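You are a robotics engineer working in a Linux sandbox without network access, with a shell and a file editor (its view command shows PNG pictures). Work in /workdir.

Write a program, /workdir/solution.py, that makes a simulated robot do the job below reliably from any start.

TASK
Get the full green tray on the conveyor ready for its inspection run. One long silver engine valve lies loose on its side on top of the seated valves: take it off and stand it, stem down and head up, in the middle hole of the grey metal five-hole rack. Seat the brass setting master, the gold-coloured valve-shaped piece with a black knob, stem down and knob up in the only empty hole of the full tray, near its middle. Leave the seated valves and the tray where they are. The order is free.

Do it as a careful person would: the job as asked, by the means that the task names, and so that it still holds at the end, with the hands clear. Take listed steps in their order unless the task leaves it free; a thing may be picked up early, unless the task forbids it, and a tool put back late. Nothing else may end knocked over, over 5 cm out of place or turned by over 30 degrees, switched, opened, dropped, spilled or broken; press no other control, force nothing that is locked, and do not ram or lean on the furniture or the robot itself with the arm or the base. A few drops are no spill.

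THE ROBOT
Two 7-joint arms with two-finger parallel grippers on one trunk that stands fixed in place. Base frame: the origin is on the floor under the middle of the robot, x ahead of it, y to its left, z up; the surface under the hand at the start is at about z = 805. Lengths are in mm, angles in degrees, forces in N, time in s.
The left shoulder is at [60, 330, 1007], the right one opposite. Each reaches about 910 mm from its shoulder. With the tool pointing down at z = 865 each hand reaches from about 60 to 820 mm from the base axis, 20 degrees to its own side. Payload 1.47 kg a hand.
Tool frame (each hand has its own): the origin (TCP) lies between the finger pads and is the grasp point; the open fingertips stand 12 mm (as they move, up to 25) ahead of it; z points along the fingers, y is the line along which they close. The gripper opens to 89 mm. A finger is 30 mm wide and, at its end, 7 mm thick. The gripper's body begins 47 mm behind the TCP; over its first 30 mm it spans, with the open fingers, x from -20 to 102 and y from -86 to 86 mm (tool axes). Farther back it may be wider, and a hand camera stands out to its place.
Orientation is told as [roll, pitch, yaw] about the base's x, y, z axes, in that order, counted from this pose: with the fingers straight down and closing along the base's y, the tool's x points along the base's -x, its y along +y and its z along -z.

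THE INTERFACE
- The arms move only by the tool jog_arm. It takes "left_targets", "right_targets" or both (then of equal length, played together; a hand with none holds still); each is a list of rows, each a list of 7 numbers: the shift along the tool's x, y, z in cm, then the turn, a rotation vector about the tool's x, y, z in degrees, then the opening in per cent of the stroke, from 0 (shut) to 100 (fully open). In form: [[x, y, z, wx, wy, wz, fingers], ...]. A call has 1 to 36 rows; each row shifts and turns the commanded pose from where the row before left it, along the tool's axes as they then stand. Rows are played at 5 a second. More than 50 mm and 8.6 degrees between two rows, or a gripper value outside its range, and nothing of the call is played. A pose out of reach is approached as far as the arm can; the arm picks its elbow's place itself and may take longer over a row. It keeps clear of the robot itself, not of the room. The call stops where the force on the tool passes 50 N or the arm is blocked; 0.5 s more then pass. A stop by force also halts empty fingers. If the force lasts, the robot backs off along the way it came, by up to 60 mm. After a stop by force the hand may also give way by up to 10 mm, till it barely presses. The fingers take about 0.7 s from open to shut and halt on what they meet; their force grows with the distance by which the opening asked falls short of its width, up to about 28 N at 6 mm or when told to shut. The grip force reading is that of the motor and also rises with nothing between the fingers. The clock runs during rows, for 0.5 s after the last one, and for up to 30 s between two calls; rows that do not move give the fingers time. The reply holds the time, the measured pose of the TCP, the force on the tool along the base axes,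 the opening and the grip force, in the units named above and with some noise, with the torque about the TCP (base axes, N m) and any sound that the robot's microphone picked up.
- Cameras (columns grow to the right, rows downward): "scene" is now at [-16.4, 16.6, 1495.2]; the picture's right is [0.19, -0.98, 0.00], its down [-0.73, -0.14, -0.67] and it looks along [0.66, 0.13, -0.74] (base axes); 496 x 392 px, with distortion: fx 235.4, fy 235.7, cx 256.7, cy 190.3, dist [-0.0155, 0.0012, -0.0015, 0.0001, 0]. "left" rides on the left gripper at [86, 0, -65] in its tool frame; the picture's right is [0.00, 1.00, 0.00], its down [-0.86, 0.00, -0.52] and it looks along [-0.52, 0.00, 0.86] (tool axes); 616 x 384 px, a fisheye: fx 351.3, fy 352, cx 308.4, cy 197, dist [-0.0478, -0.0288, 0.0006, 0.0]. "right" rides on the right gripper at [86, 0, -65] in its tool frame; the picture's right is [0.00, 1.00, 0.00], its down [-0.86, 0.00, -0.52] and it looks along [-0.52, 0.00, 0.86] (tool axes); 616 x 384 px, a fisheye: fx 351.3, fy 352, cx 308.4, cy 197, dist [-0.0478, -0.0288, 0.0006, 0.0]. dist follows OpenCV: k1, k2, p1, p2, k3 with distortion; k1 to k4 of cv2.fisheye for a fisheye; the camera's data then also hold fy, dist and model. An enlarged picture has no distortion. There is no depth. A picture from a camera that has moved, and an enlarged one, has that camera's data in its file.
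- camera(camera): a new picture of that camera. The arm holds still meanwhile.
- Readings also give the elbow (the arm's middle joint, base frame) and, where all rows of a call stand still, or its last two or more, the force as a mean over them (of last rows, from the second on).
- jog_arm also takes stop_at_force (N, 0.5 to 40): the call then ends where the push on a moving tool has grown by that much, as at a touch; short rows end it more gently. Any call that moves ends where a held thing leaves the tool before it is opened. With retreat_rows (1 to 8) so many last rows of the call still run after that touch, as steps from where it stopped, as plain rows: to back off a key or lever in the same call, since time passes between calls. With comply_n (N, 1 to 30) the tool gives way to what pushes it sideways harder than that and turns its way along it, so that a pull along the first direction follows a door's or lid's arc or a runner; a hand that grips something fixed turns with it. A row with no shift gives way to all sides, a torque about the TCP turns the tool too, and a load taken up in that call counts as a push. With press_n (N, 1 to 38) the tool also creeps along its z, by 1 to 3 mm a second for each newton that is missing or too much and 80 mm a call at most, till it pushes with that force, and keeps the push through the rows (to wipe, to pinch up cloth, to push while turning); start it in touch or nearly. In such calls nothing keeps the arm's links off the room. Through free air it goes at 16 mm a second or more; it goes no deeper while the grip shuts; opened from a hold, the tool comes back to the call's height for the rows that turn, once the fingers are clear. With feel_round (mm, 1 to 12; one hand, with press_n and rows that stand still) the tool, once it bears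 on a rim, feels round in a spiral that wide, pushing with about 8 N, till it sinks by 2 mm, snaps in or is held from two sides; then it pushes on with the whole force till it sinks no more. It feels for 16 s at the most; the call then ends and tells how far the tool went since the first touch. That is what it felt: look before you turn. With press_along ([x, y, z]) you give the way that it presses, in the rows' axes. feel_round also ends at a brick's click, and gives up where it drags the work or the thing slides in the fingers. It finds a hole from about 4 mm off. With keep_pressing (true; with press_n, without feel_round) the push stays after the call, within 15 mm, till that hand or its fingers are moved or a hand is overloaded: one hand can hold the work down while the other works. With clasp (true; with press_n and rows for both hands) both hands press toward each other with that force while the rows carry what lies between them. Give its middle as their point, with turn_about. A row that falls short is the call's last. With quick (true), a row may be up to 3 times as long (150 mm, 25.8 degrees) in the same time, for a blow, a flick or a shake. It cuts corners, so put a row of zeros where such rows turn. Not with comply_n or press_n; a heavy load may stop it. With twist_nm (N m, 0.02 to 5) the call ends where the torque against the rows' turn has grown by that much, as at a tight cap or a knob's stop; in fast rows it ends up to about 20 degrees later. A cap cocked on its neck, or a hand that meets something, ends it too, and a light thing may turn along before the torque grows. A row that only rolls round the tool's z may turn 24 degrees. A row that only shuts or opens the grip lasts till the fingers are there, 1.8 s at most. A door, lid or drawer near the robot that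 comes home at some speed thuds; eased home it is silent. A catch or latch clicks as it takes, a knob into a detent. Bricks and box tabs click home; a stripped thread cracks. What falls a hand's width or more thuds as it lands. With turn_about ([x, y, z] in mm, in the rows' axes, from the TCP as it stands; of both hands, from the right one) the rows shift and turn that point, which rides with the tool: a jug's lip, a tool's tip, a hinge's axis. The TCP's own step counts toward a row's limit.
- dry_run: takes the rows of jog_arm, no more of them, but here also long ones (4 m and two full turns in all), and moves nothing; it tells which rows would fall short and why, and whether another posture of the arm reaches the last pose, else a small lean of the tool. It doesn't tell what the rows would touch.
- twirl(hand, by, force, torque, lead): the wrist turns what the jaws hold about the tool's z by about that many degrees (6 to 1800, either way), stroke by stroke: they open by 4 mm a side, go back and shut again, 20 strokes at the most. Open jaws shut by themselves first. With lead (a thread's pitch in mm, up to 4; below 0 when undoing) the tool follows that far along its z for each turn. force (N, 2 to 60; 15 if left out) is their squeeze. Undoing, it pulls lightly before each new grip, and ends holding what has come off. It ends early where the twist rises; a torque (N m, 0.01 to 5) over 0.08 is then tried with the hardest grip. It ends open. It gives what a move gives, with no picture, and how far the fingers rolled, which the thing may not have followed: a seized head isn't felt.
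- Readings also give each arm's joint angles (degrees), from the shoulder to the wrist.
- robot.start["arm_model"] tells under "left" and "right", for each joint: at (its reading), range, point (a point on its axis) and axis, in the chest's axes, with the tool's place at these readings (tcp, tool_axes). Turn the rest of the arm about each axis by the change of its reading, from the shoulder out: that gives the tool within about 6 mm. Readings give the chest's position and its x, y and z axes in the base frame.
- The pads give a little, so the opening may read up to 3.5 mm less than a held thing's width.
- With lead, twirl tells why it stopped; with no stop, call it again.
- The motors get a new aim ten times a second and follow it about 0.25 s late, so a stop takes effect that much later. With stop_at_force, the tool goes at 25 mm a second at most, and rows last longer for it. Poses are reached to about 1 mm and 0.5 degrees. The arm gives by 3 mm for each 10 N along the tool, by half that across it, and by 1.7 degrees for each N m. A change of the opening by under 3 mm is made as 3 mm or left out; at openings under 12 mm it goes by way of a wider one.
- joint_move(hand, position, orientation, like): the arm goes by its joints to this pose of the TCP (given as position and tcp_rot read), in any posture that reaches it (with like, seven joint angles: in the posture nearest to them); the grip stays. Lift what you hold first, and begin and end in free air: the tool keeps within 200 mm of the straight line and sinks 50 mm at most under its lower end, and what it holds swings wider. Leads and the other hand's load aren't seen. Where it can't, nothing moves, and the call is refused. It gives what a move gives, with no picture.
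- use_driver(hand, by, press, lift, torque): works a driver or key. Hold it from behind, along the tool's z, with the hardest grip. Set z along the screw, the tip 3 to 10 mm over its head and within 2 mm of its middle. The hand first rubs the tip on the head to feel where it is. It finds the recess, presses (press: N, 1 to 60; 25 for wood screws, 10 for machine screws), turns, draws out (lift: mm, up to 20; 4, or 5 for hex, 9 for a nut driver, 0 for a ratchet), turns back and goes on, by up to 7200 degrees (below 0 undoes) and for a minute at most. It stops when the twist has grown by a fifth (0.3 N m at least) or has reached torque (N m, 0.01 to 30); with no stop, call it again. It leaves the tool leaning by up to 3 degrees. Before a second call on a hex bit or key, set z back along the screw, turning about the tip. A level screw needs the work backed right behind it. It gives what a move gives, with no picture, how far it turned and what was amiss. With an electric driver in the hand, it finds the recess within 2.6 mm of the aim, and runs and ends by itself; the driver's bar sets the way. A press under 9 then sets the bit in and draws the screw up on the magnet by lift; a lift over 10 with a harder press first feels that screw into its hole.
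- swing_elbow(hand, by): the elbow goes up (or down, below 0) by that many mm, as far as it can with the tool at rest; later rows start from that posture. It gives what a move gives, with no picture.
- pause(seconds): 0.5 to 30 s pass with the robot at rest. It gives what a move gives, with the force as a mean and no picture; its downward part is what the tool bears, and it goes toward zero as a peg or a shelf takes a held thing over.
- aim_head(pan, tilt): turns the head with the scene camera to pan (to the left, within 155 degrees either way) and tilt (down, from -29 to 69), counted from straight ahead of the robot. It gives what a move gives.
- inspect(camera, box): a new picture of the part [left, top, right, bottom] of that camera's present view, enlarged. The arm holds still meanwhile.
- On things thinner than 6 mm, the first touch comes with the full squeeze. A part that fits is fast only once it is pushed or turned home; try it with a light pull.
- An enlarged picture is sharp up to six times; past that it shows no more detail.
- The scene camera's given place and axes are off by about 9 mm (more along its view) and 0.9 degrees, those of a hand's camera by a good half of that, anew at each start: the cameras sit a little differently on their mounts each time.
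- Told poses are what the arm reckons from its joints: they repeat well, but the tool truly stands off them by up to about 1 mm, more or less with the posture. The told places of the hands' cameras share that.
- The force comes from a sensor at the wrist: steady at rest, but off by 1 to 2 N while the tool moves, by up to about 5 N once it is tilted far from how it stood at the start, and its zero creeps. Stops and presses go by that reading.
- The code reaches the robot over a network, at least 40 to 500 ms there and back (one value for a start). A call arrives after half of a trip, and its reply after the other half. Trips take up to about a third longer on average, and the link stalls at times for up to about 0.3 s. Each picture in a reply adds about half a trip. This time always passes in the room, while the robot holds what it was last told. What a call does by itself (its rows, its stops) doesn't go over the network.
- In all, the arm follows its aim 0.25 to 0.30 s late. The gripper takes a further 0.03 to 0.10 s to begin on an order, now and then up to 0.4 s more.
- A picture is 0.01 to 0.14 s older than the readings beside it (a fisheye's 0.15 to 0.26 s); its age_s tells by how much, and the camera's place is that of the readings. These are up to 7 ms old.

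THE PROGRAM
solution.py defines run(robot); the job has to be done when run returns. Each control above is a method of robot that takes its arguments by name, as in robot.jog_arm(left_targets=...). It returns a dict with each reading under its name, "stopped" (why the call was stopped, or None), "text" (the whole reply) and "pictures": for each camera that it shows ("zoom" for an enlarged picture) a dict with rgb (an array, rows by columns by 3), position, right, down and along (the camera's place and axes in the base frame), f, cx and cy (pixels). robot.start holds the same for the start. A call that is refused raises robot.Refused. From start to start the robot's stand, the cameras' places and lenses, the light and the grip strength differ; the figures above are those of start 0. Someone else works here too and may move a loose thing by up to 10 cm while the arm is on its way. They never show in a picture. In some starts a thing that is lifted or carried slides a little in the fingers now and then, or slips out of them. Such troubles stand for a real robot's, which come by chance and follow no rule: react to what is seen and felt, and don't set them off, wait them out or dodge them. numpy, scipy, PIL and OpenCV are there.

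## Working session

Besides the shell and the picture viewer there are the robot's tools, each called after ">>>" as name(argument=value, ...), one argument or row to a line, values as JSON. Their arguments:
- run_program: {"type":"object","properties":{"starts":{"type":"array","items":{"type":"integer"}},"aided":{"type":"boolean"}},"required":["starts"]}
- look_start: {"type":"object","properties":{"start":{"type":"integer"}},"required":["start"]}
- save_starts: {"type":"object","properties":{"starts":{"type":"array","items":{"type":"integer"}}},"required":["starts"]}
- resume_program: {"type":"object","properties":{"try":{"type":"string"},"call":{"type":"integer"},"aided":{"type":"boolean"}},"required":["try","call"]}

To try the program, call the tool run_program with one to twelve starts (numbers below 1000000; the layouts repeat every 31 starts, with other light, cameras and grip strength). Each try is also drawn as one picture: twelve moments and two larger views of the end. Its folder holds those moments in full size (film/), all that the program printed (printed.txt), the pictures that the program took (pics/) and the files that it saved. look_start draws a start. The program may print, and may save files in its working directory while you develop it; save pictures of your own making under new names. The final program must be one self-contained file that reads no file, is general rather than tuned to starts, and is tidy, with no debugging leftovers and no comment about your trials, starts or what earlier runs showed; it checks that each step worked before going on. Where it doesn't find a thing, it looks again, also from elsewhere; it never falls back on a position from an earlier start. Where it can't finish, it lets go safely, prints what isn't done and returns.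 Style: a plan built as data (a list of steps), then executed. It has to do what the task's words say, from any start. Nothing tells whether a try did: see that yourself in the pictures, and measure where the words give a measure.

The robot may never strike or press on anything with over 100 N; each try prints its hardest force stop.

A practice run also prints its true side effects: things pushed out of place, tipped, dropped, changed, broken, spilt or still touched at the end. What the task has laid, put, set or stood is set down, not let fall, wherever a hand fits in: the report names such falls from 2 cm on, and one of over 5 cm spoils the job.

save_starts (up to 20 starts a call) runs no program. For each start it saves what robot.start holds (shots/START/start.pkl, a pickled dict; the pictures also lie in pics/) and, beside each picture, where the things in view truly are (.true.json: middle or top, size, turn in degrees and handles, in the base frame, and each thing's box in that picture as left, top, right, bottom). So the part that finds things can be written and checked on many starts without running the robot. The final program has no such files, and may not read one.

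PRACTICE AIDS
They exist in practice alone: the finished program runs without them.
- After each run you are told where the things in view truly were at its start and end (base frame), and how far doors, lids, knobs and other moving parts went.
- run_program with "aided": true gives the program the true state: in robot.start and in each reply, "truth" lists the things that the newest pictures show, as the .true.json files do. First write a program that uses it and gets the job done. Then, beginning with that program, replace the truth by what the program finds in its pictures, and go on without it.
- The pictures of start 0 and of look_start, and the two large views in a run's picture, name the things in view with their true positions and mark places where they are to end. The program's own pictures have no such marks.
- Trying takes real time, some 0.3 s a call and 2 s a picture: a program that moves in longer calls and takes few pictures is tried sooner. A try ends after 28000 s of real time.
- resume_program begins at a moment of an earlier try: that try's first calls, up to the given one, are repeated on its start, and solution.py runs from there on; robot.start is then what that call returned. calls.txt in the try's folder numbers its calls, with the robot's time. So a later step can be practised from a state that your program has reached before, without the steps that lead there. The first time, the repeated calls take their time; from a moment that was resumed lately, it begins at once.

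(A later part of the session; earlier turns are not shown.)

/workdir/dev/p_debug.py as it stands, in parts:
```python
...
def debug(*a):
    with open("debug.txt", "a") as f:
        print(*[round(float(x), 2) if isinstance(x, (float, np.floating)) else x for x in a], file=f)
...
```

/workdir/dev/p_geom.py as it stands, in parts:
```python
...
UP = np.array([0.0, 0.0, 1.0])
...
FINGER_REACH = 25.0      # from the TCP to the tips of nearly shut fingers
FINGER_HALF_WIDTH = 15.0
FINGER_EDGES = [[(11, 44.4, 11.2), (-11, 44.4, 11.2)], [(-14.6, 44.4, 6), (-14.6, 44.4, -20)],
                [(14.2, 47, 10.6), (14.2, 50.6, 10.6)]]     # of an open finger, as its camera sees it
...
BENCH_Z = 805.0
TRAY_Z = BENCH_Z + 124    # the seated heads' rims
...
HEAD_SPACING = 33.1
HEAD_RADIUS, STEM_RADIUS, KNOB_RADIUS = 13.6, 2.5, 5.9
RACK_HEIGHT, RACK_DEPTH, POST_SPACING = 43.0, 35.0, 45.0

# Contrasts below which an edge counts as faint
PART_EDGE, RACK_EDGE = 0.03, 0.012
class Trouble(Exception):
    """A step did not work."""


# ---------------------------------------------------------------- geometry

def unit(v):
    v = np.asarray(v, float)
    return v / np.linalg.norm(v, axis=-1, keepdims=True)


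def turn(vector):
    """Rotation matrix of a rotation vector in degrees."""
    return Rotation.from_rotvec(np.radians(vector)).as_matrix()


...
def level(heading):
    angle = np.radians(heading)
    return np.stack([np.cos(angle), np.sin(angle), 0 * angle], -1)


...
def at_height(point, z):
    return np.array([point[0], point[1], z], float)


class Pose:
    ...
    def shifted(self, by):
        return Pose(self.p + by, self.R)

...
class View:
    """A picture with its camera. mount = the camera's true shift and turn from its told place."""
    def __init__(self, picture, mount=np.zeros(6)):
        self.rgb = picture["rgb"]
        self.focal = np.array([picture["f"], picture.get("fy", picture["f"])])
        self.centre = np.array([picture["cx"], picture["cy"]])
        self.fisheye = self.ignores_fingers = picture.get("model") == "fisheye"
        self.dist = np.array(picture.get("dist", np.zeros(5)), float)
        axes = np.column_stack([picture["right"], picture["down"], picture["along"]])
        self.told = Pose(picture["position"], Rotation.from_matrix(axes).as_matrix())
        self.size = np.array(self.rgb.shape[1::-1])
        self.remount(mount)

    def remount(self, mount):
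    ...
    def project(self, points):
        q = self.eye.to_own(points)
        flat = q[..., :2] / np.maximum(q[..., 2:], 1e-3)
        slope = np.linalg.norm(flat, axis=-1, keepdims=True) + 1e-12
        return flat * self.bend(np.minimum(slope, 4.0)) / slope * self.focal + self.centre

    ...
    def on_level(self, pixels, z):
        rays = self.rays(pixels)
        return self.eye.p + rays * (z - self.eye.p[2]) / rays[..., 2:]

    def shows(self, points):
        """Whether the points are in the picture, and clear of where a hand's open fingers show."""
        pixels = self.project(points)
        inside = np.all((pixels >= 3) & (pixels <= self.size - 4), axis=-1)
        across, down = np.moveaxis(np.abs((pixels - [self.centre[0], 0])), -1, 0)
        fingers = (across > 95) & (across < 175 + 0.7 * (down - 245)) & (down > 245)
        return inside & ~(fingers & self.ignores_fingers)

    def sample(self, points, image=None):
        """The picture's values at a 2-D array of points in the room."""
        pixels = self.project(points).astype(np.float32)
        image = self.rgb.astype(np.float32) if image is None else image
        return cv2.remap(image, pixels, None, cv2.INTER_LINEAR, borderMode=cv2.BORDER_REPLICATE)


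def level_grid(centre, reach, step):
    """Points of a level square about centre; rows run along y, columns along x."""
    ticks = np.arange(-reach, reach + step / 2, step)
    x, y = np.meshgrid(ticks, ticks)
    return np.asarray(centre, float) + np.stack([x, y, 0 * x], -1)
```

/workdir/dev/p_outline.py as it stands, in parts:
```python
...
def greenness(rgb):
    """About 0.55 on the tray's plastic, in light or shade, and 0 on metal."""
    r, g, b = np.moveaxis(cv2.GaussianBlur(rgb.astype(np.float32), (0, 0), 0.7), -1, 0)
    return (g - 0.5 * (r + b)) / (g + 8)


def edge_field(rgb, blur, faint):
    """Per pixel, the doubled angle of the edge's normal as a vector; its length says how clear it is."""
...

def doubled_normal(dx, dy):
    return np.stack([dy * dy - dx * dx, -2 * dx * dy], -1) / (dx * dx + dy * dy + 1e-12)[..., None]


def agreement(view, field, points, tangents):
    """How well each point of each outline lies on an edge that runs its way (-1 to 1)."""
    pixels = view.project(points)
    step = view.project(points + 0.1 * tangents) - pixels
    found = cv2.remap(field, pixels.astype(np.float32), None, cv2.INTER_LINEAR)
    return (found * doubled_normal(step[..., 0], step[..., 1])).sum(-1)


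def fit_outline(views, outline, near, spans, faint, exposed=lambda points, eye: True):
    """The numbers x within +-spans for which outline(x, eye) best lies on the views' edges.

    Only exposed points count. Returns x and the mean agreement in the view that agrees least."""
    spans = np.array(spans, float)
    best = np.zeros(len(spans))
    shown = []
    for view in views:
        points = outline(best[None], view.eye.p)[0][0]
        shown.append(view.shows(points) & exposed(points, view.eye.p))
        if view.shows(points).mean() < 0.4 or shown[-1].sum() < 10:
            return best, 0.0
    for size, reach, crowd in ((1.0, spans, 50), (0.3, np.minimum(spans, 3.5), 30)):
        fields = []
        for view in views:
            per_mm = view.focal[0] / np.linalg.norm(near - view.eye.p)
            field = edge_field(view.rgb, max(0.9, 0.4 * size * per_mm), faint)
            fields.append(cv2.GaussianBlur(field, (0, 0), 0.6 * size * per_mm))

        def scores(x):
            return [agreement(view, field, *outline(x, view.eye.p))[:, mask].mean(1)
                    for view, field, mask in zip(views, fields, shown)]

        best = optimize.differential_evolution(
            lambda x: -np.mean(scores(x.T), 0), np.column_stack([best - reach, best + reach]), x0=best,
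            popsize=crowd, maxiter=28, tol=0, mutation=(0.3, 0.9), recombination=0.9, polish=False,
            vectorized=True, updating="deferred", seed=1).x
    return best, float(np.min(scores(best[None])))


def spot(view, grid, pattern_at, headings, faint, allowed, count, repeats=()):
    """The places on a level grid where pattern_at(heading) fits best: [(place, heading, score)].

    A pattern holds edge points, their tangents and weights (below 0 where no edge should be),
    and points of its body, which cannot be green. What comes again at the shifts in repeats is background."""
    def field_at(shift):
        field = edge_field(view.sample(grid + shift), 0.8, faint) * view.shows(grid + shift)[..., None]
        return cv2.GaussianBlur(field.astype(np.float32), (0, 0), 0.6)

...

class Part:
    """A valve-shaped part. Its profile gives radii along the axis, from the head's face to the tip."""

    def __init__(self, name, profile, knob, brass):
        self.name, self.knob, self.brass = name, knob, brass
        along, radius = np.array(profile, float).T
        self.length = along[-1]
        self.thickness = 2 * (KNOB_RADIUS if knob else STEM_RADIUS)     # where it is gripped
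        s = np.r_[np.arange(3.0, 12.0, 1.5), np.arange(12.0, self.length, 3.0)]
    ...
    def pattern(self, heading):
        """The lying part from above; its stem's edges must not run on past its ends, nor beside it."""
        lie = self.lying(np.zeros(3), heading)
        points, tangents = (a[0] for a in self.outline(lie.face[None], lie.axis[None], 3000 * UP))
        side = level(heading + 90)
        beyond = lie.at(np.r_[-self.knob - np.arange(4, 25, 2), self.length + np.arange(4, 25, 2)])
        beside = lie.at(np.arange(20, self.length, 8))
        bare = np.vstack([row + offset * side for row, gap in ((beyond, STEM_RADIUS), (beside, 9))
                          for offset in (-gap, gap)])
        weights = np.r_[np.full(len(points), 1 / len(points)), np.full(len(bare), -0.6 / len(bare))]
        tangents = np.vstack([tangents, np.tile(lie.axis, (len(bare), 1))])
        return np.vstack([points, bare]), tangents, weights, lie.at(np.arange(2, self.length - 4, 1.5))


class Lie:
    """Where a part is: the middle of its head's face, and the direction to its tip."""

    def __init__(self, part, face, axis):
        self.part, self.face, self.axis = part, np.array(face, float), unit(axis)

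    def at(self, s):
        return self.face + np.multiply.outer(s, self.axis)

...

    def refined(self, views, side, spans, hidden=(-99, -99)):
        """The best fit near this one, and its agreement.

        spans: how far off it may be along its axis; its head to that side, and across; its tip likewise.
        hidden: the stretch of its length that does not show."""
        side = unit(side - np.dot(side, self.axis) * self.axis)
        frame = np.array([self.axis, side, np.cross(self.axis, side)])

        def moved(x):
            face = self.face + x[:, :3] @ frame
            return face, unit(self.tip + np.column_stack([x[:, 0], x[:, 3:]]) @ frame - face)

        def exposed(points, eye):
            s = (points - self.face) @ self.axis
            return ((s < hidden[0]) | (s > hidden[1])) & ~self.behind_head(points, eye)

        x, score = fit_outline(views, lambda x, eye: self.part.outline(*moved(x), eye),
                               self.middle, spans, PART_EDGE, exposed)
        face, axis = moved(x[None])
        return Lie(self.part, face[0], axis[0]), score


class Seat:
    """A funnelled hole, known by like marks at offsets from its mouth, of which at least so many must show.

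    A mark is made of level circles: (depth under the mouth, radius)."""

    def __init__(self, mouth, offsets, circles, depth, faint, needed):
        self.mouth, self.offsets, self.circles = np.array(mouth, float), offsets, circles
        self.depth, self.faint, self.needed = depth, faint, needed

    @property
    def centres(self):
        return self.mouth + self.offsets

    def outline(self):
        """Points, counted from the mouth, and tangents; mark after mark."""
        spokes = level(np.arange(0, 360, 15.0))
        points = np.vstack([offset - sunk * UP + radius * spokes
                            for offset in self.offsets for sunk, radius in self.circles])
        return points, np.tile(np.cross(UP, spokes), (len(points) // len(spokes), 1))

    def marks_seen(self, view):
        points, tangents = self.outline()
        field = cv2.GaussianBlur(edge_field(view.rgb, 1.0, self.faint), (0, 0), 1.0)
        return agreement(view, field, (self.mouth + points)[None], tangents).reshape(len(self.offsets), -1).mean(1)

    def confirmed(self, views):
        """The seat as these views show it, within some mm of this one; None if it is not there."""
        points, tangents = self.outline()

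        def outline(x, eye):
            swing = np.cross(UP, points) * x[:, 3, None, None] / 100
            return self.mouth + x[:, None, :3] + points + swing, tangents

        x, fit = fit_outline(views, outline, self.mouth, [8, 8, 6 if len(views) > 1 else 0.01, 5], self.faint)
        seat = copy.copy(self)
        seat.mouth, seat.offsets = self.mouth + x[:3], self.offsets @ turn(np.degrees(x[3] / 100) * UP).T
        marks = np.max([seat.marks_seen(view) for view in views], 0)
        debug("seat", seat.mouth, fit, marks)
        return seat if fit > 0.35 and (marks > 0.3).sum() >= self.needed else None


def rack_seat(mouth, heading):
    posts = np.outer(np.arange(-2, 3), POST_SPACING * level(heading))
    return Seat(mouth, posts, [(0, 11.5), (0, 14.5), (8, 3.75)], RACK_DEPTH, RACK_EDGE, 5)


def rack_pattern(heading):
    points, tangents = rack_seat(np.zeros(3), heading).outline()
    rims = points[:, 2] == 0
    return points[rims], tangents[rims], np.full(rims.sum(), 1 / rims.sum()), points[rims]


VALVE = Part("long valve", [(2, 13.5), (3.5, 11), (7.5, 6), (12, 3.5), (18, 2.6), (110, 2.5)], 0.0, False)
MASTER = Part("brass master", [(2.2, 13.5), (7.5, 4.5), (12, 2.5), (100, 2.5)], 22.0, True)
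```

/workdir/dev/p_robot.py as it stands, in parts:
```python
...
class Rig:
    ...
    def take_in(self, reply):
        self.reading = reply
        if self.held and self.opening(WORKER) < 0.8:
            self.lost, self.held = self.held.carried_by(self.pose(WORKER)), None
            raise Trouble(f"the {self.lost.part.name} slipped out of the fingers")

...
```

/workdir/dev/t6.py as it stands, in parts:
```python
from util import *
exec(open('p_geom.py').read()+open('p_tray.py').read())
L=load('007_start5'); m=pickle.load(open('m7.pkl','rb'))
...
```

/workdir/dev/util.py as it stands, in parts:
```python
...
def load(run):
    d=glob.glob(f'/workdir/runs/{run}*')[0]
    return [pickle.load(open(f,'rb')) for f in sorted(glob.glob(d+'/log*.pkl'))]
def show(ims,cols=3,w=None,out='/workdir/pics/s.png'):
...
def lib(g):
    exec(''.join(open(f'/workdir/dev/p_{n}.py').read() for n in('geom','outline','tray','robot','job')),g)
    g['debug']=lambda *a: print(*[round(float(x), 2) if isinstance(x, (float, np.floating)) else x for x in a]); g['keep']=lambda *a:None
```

View /workdir/pics/s.png

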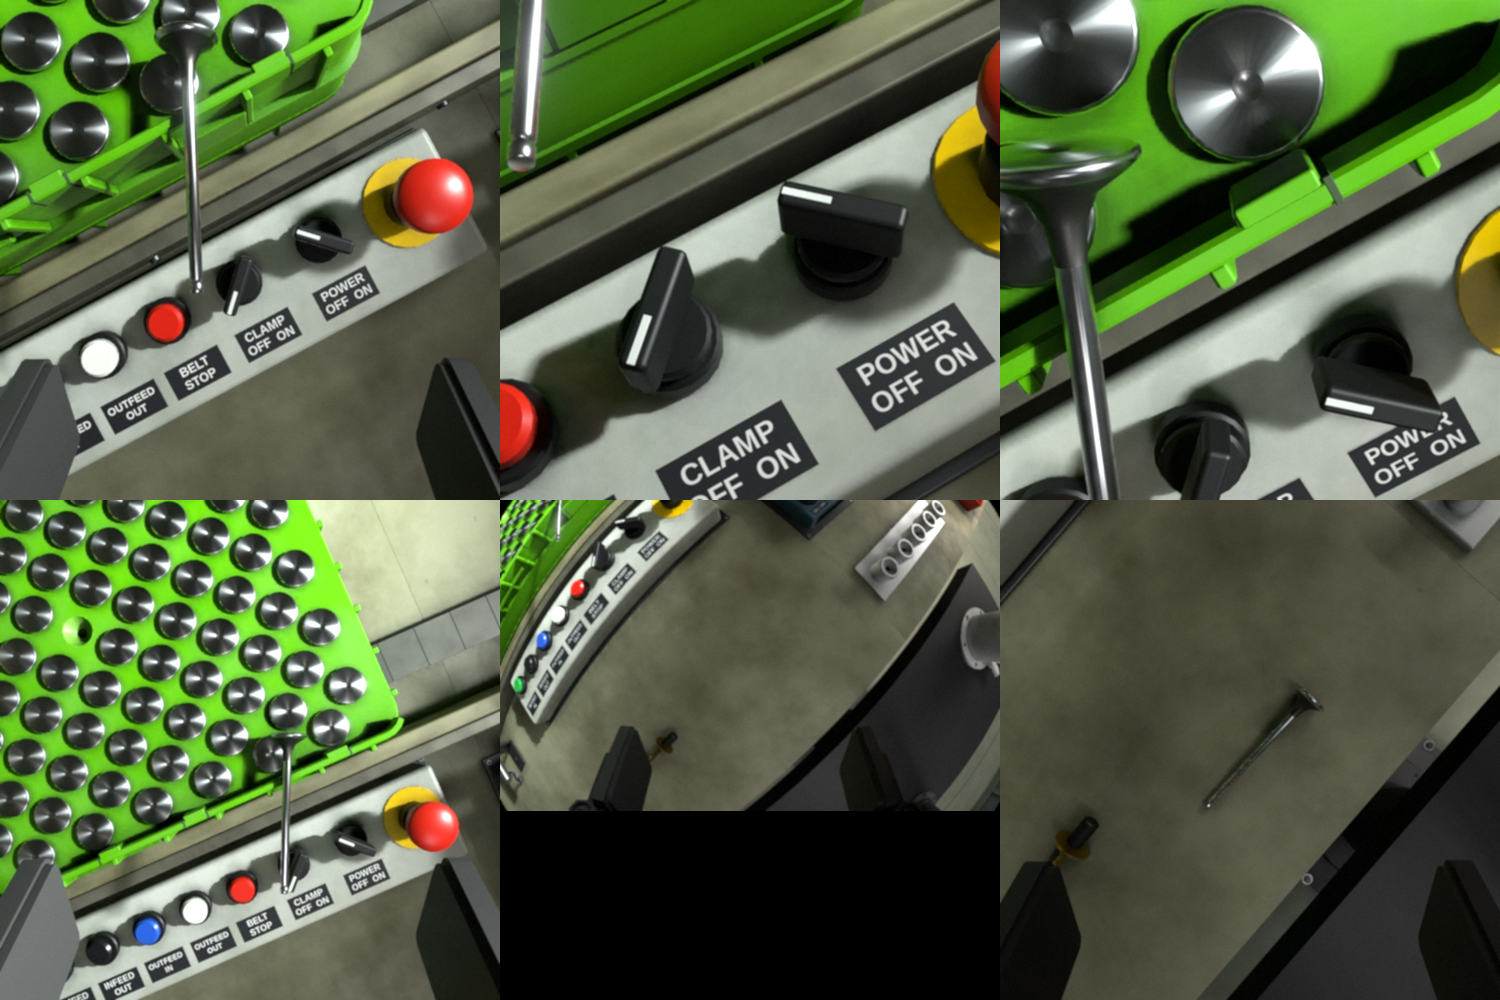

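```bash
cd /workdir/dev; nproc; mkdir -p old2; cp p_*.py old2/; python3 - <<'E'
s=open('p_outline.py').read()
old=s[s.index("def spot("):s.index("class Part:")]
new='''def spot(view, grid, pattern_at, headings, faint, count, repeats=()):
    """The places on a level grid where pattern_at(heading) fits best: [(score, place, heading)].

    A pattern holds edge points, their tangents, rows of weights (below 0 where no edge should be), of which
    the worst fitting counts, and points of its body, which cannot be green.
    What comes again at the shifts in repeats is background."""
    def field_at(shift):
        field = edge_field(view.sample(grid + shift), 0.8, faint) * view.shows(grid + shift)[..., None]
        return cv2.GaussianBlur(field.astype(np.float32), (0, 0), 0.6)

    step = grid[0, 1, 0] - grid[0, 0, 0]
    shape = (fft.next_fast_len(len(grid) + int(110 / step)),) * 2
    field = field_at(0)
    if len(repeats):
        field = (field - np.median([field_at(shift) for shift in repeats], 0)) * view.shows(grid)[..., None]
    edges = fft.fft2((field[..., 0] + 1j * field[..., 1]).astype(np.complex64), shape)
    green = fft.fft2(np.clip((view.sample(grid, greenness(view.rgb)) - 0.3) * 6, 0, 1), shape)

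    def kernel(points, values):
        cells = np.round(points[:, :2] / step).astype(int)
        image = np.zeros(shape, np.complex64)
        np.add.at(image, (cells[:, 1], cells[:, 0]), values)
        return fft.fft2(image).conj()

    maps = []
    for heading in headings:
        points, tangents, weights, body = pattern_at(heading)
        normals, plastic = doubled_normal(*tangents.T[:2]) @ [1, 1j], green * kernel(body, 1.5 / len(body))
        matches = [fft.ifft2(edges * kernel(points, row * normals) - plastic).real for row in weights]
        maps.append(np.min(matches, 0)[:len(grid), :len(grid)])
    score = np.max(maps, 0)
    peaks = np.argwhere((score == ndimage.maximum_filter(score, 11)) & (score > 0))
    peaks = sorted(peaks, key=lambda cell: -score[tuple(cell)])[:count]
    return [(score[i, j], grid[i, j], headings[np.argmax([m[i, j] for m in maps])]) for i, j in peaks]


'''
s=s.replace(old,new)
old=s[s.index("        weights = np.r_[np.full(len(points), 1"):s.index("class Lie:")]
new='''        on_head = (points - lie.face) @ lie.axis < NECK
        weights = [np.r_[share / share.sum(), np.full(len(bare), -0.6 / len(bare))]
                   for share in (on_head, ~on_head)]
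        tangents = np.vstack([tangents, np.tile(lie.axis, (len(bare), 1))])
        return np.vstack([points, bare]), tangents, weights, lie.at(np.arange(2, self.length - 4, 1.5))


'''
s=s.replace(old,new)
s=s.replace("return points[rims], tangents[rims], np.full(rims.sum(), 1 / rims.sum()), points[rims]","return points[rims], tangents[rims], [np.full(rims.sum(), 1 / rims.sum())], points[rims]")
open('p_outline.py','w').write(s)
s=open('p_geom.py').read()
s=s.replace("RACK_HEIGHT, RACK_DEPTH","NECK = 12.0              # from a head's face to where its stem begins\nRACK_HEIGHT, RACK_DEPTH")
open('p_geom.py','w').write(s)
E
cat > t14.py <<'E'
from util import *
lib(globals())
import time
from multiprocessing import Pool
NAMES={'long engine valve':VALVE,'brass setting master':MASTER}
NB=np.array([HEAD_SPACING*(i*level(45)+j*level(135)) for i in(-1,0,1) for j in(-1,0,1) if i or j])
def one(a):
    run,i,l=a; v=View(l['pic'],l['mount']); out=[]
    for t in l['truth']:
        if t['name'] not in NAMES or not 60<t['tilt']<120: continue
        part=NAMES[t['name']]; c=np.array(t['centre'])
        px=v.project(c)
        if not ((px>110)&(px<v.size-110)).all(): continue
        res=[]
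        for z in (BENCH_Z,BENCH_Z+60,TRAY_Z):
            mid=v.on_level(v.size/2,z+4)
            for sc,p,h in spot(v,level_grid(mid,190,1.0),part.pattern,np.arange(0,360,3.0),PART_EDGE,4,NB if z==TRAY_Z else ()):
                d=np.linalg.norm(v.on_level(v.project(p),c[2])-c)
                res.append((sc,z,d<20 and abs(z-c[2])<45))
        tr=max([r[0] for r in res if r[2]],default=0)
        out.append(f"{run} {i} {part.name[0]} {c[2]:.0f} true {tr:.2f} false "+" ".join(f"{max([r[0] for r in res if not r[2] and r[1]==z],default=0):.2f}" for z in (BENCH_Z,BENCH_Z+60,TRAY_Z)))
    return out
jobs=[]
for run in ['011_start1','011_start2','011_start3','011_start4','012_start5','012_start6']:
    jobs+=[(run,i,l) for i,l in enumerate(load(run),1) if l['by'][0]=='overview']
t=time.time()
with Pool(4) as p:
    for o in p.map(one,jobs):
        for s in o: print(s)
print(len(jobs),time.time()-t)
E
OMP_NUM_THREADS=1 python3 t14.py
```

```text
2
011_start1 14 l 938 true 0.00 false 0.50 0.52 0.45
011_start1 19 l 813 true 0.42 false 0.24 0.32 0.29
011_start1 25 l 813 true 0.36 false 0.33 0.33 0.29
011_start1 31 l 813 true 0.00 false 0.64 0.48 0.40
011_start1 50 b 814 true 0.58 false 0.36 0.39 0.26
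011_start1 55 b 814 true 0.58 false 0.33 0.33 0.25
011_start2 14 l 938 true 0.00 false 0.54 0.54 0.42
011_start2 19 l 813 true 0.46 false 0.26 0.32 0.25
011_start2 25 l 813 true 0.46 false 0.27 0.33 0.26
011_start2 31 l 813 true 0.37 false 0.25 0.36 0.30
011_start2 58 b 814 true 0.61 false 0.27 0.41 0.25
011_start3 14 l 938 true 0.00 false 0.52 0.57 0.45
011_start3 21 l 945 true 0.00 false 0.52 0.48 0.54
011_start3 26 l 945 true 0.00 false 0.58 0.56 0.53
011_start3 31 l 945 true 0.47 false 0.60 0.58 0.56
011_start3 36 l 813 true 0.40 false 0.28 0.40 0.30
011_start3 42 l 813 true 0.43 false 0.28 0.42 0.33
011_start3 48 l 813 true 0.41 false 0.26 0.39 0.32
011_start3 57 b 814 true 0.65 false 0.37 0.38 0.36
011_start3 62 b 814 true 0.62 false 0.34 0.36 0.28
011_start4 14 l 938 true 0.00 false 0.52 0.52 0.49
011_start4 19 l 813 true 0.41 false 0.27 0.31 0.27
011_start4 28 b 814 true 0.63 false 0.32 0.40 0.37
011_start4 35 b 814 true 0.59 false 0.37 0.43 0.39
011_start4 41 b 814 true 0.61 false 0.38 0.39 0.40
011_start4 47 b 814 true 0.62 false 0.25 0.38 0.26
011_start4 51 b 814 true 0.59 false 0.25 0.43 0.24
011_start4 55 b 814 true 0.62 false 0.23 0.42 0.31
011_start4 63 b 814 true 0.64 false 0.42 0.38 0.39
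011_start4 68 b 814 true 0.51 false 0.41 0.45 0.37
012_start5 14 l 938 true 0.00 false 0.51 0.50 0.56
012_start5 19 l 813 true 0.35 false 0.26 0.34 0.27
012_start5 55 b 814 true 0.61 false 0.29 0.40 0.27
012_start6 14 l 938 true 0.00 false 0.51 0.54 0.42
012_start6 19 l 813 true 0.41 false 0.33 0.39 0.30
012_start6 28 b 814 true 0.60 false 0.34 0.37 0.25
64 227.23730659484863
```

```bash
cd /workdir/dev; cp old2/p_outline.py old2/p_geom.py .; python3 - <<'E'
s=open('p_geom.py').read()
s=s.replace('''    """A step did not work."""
''','''    """A step did not work."""


class Slip(Trouble):
    """The held part fell out of the fingers."""
''')
s=s.replace('''        self.size = np.array(self.rgb.shape[1::-1])
''','''        self.size = np.array(self.rgb.shape[1::-1])
        self.backdrop = []      # pictures of what lies behind the thing that is looked for
''')
s=s.replace('''

def level_grid(centre''','''
    def against(self, others, z):
        """This view, with other views of the level z, each taken so far aside, as its backdrop."""
        view = copy.copy(self)
        points = self.on_level(np.dstack(np.meshgrid(*map(np.arange, self.size))), z)
        view.backdrop = [other.sample(points + aside) for other, aside in others]
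        return view


def level_grid(centre''')
open('p_geom.py','w').write(s)

s=open('p_outline.py').read()
s=s.replace('''def doubled_normal(dx''','''def own_edges(view, blur, faint, warp=lambda image: image):
    """The edge field of a view's picture, less that of its backdrop."""
    field, *behind = [edge_field(warp(image), blur, faint) for image in (view.rgb, *view.backdrop)]
    return field - np.median(behind, 0) if behind else field


def doubled_normal(dx''')
s=s.replace("field = edge_field(view.rgb, max(0.9, 0.4 * size * per_mm), faint)","field = own_edges(view, max(0.9, 0.4 * size * per_mm), faint)")
old=s[s.index("def spot("):s.index("    green = fft.fft2(")]
new='''def spot(view, grid, pattern_at, headings, faint, allowed, count):
    """The places on a level grid where pattern_at(heading) fits best: [(place, heading, score)].

    A pattern holds edge points, their tangents and weights (below 0 where no edge should be),
    and points of its body, which cannot be green."""
    step = grid[0, 1, 0] - grid[0, 0, 0]
    shape = (fft.next_fast_len(len(grid) + int(110 / step)),) * 2
    field = own_edges(view, 0.8, faint, lambda image: view.sample(grid, image.astype(np.float32)))
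    field = cv2.GaussianBlur(field * view.shows(grid)[..., None], (0, 0), 0.6)
    edges = fft.fft2(field[..., 0] + 1j * field[..., 1], shape)
'''
s=s.replace(old,new)
old=s[s.index("    def refined("):s.index("        def exposed(points")]
new='''    def refined(self, views, side, spans, hidden=(-99, -99)):
        """The best fit near this one, and its agreement.

        spans: how far off it may be along its axis; its head to that side, and across; its tip likewise.
        The side may be given for each of the two. hidden: the stretch of its length that does not show."""
        at_head, at_tip = (np.array([self.axis, unit(way), unit(np.cross(self.axis, way))])
                           for way in np.broadcast_to(side, (2, 3)))

        def moved(x):
            face = self.face + x[:, :3] @ at_head
            return face, unit(self.tip + x[:, [0, 3, 4]] @ at_tip - face)

'''
s=s.replace(old,new)
s=s.replace('''        return Lie(self.part, face[0], axis[0]), score
''','''        return Lie(self.part, face[0], axis[0]), score

    def sightlines(self, view):
        return view.eye.p - [self.face, self.tip]
''')
old=s[s.index("class Seat:"):s.index("def rack_seat(")]
new='''class Seat:
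    """A funnelled hole, known by like marks at offsets from its mouth, of which at least so many must show.

    A mark is made of level circles: (depth under the mouth, radius)."""

    def __init__(self, mouth, offsets, circles, depth, faint, needed):
        self.mouth, self.offsets, self.circles = np.array(mouth, float), offsets, circles
        self.depth, self.faint, self.needed = depth, faint, needed
        self.in_doubt = False

    @property
    def centres(self):
        return self.mouth + self.offsets

    def fitted(self, view):
        """The shift and turn (mm in 100) that best lay the marks on this view, and each mark's agreement."""
        spokes = level(np.arange(0, 360, 15.0))
        points = np.vstack([offset - sunk * UP + radius * spokes
                            for offset in self.offsets for sunk, radius in self.circles])
        tangents = np.tile(np.cross(UP, spokes), (len(points) // len(spokes), 1))

        def outline(x, eye):
            swing = np.cross(UP, points) * x[:, 3, None, None] / 100
            return self.mouth + x[:, None, :3] + points + swing, tangents

        x, _ = fit_outline([view], outline, self.mouth, [8, 8, 0.01, 5], self.faint)
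        field = cv2.GaussianBlur(edge_field(view.rgb, 1.0, self.faint), (0, 0), 1.0)
        return x, agreement(view, field, *outline(x[None], None)).reshape(len(self.offsets), -1).mean(1)

    def confirm(self, views):
        """Says whether the views show the seat within some mm. If so, brings it and them into agreement."""
        shifts, marks = map(np.array, zip(*map(self.fitted, views)))
        debug("seat", self.mouth, shifts.round(1).tolist(), marks.round(2).tolist())
        self.in_doubt = marks.mean(1).min() < 0.25 or (marks.max(0) > 0.3).sum() < self.needed
        if not self.in_doubt:
            x = shifts.mean(0)
            self.mouth, self.offsets = self.mouth + x[:3], self.offsets @ turn(np.degrees(x[3] / 100) * UP).T
            for view, shift in zip(views, shifts):
                view.eye = view.eye.shifted((x - shift)[:3])
        return not self.in_doubt


'''
s=s.replace(old,new)
old=s[s.index("def rack_pattern("):s.index("VALVE = Part(")]
new='''def rack_pattern(heading):
    spokes = level(np.arange(0, 360, 15.0))
    rims = np.vstack([post + radius * spokes for post in rack_seat(np.zeros(3), heading).offsets
                      for radius in (FUNNEL_RADIUS, POST_RADIUS)])
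    return rims, np.resize(np.cross(UP, spokes), rims.shape), np.full(len(rims), 1 / len(rims)), rims


'''
s=s.replace(old,new)
s=s.replace("[(0, 11.5), (0, 14.5), (8, 3.75)]","[(0, FUNNEL_RADIUS), (0, POST_RADIUS), (8, 3.75)]")
open('p_outline.py','w').write(s)
s=open('p_geom.py').read()
s=s.replace("RACK_HEIGHT, RACK_DEPTH, POST_SPACING = 43.0, 35.0, 45.0\n","RACK_HEIGHT, RACK_DEPTH = 43.0, 35.0\nPOST_SPACING, POST_RADIUS, FUNNEL_RADIUS = 45.0, 14.5, 11.5\n")
s=s.replace("FINGER_HALF_WIDTH = 15.0\n","")
open('p_geom.py','w').write(s)
s=open('p_robot.py').read()
s=s.replace('raise Trouble(f"the {self.lost.part.name} slipped','raise Slip(f"the {self.lost.part.name} slipped')
open('p_robot.py','w').write(s)
E
cat > t15.py <<'E'
from util import *
lib(globals())
# seats and standing parts, view by view
for run in ['011_start2','011_start3','011_start4','012_start5','012_start6']:
    L=load(run); idx=[i for i,l in enumerate(L) if l['by'][0]=='view_pair' and 'stands' in l['by']]
    for i in idx[::2][:4]:
        views=[View(l['pic'],l['mount']) for l in L[i:i+2]]
        T={t['name']:np.array(t['centre']) for t in L[i]['truth']}
        if views[0].on_level(views[0].size/2,850)[0]>550: continue
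        seat=rack_seat(at_height(T['valve sample rack'],848),90.); print(run,i+1)
        print(seat.confirm(views)); proud=75
        for c in seat.centres:
            lie,fit=Lie(VALVE,c+proud*UP,-UP).refined(views,level(0),[8,2+proud/7,2+proud/7,3,3],(proud+2,200))
            print(round(fit,2),end=' ')
            if np.allclose(c,seat.mouth): print(lie.face,lie.middle-T['long engine valve'],end=' ')
        print()
E
python3 t15.py
```

```text
Traceback (most recent call last):
  File "/workdir/dev/t15.py", line 8, in <module>
    T={t['name']:np.array(t['centre']) for t in L[i]['truth']}
                          ~^^^^^^^^^^
KeyError: 'centre'
```

```bash
cd /workdir/dev; sed -i "s/for t in L\[i\]\['truth'\]}/for t in L[i]['truth'] if 'centre' in t}/" t15.py; python3 t15.py | cut -c1-200
```

```text
011_start2 37
seat [ 265. -325.  848.] [[-0.5, 1.3, -0.0, 0.0], [1.6, -0.4, 0.0, 0.3]] [[0.7, 0.63, 0.45, 0.61, 0.64], [0.39, 0.7, 0.7, 0.84, 0.74]]
True
0.05 0.04 0.52 [ 261.7  -324.66  922.26] [ 0.46  1.43 -0.71] 0.07 0.06 
011_start2 41
seat [ 265. -325.  848.] [[1.6, -0.6, 0.0, 0.4], [-0.5, 1.1, 0.0, 0.2]] [[0.36, 0.7, 0.72, 0.85, 0.74], [0.7, 0.61, 0.46, 0.65, 0.64]]
True
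0.07 0.01 0.34 [ 260.84 -328.53  919.06] [ 0.71  0.97 -3.75] 0.08 0.06 
011_start3 54
seat [ 315. -275.  848.] [[-0.5, -2.3, -0.0, 0.1], [-0.7, -1.1, -0.0, -0.0]] [[0.5, 0.71, 0.69, 0.85, 0.79], [0.77, 0.68, 0.51, 0.66, 0.65]]
True
0.0 0.05 0.48 [ 306.81 -269.    920.8 ] [ 0.05 -1.93 -1.89] 0.17 0.08 
011_start3 68
seat [ 315. -275.  848.] [[-0.9, -2.2, -0.0, -0.0], [-0.8, -1.0, -0.0, 0.1]] [[0.5, 0.7, 0.68, 0.86, 0.79], [0.76, 0.69, 0.54, 0.68, 0.67]]
True
-0.0 0.05 0.46 [ 306.09 -268.61  921.39] [-0.25 -1.8  -1.26] 0.16 0.08 
011_start4 25
seat [ 315. -325.  848.] [[-0.3, -1.8, -0.0, -0.0], [-0.6, -0.7, -0.0, 0.2]] [[0.43, 0.5, 0.63, 0.77, 0.73], [0.68, 0.59, 0.43, 0.64, 0.61]]
True
0.02 0.11 0.54 [ 323.1  -318.24  921.46] [-1.09 -0.5  -1.13] 0.13 0.1 
011_start4 76
seat [ 315. -325.  848.] [[-0.2, -1.5, -0.0, 0.1], [-0.9, -0.2, -0.0, 0.1]] [[0.41, 0.51, 0.63, 0.76, 0.75], [0.67, 0.58, 0.43, 0.64, 0.62]]
True
-0.01 0.09 0.52 [ 323.15 -317.68  921.33] [-1.24 -0.06 -1.23] 0.14 0.08 
012_start5 25
seat [ 265. -325.  848.] [[-0.5, -2.6, 0.0, 0.0], [-2.2, -0.6, -0.0, -0.2]] [[0.58, 0.78, 0.7, 0.85, 0.79], [0.72, 0.66, 0.55, 0.67, 0.65]]
True
0.03 0.11 0.44 [ 255.07 -325.41  921.49] [-0.74 -1.31 -1.26] 0.07 0.07 
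012_start5 29
seat [ 265. -325.  848.] [[-2.6, -0.9, -0.0, -0.1], [-0.7, -2.7, 0.0, 0.0]] [[0.73, 0.64, 0.52, 0.7, 0.65], [0.57, 0.77, 0.71, 0.85, 0.8]]
True
0.03 0.12 0.41 [ 254.65 -326.05  921.22] [-1.   -1.46 -1.51] 0.06 0.07 
012_start6 25
seat [ 315. -275.  848.] [[-1.1, -1.2, -0.0, -0.3], [-0.6, -0.1, -0.0, 0.1]] [[0.46, 0.67, 0.66, 0.82, 0.76], [0.57, 0.61, 0.43, 0.6, 0.61]]
True
0.05 0.1 0.45 [ 306.3  -269.68  921.01] [-0.11 -0.74 -1.71] 0.11 0.04 
012_start6 41
seat [ 315. -275.  848.] [[0.9, -1.1, -0.0, 0.3], [-1.1, -0.2, -0.0, 0.2]] [[0.47, 0.72, 0.68, 0.82, 0.76], [0.59, 0.61, 0.5, 0.61, 0.55]]
True
0.02 0.06 0.46 [ 306.99 -269.36  921.29] [ 0.5  -0.51 -1.43] 0.17 0.03 
```

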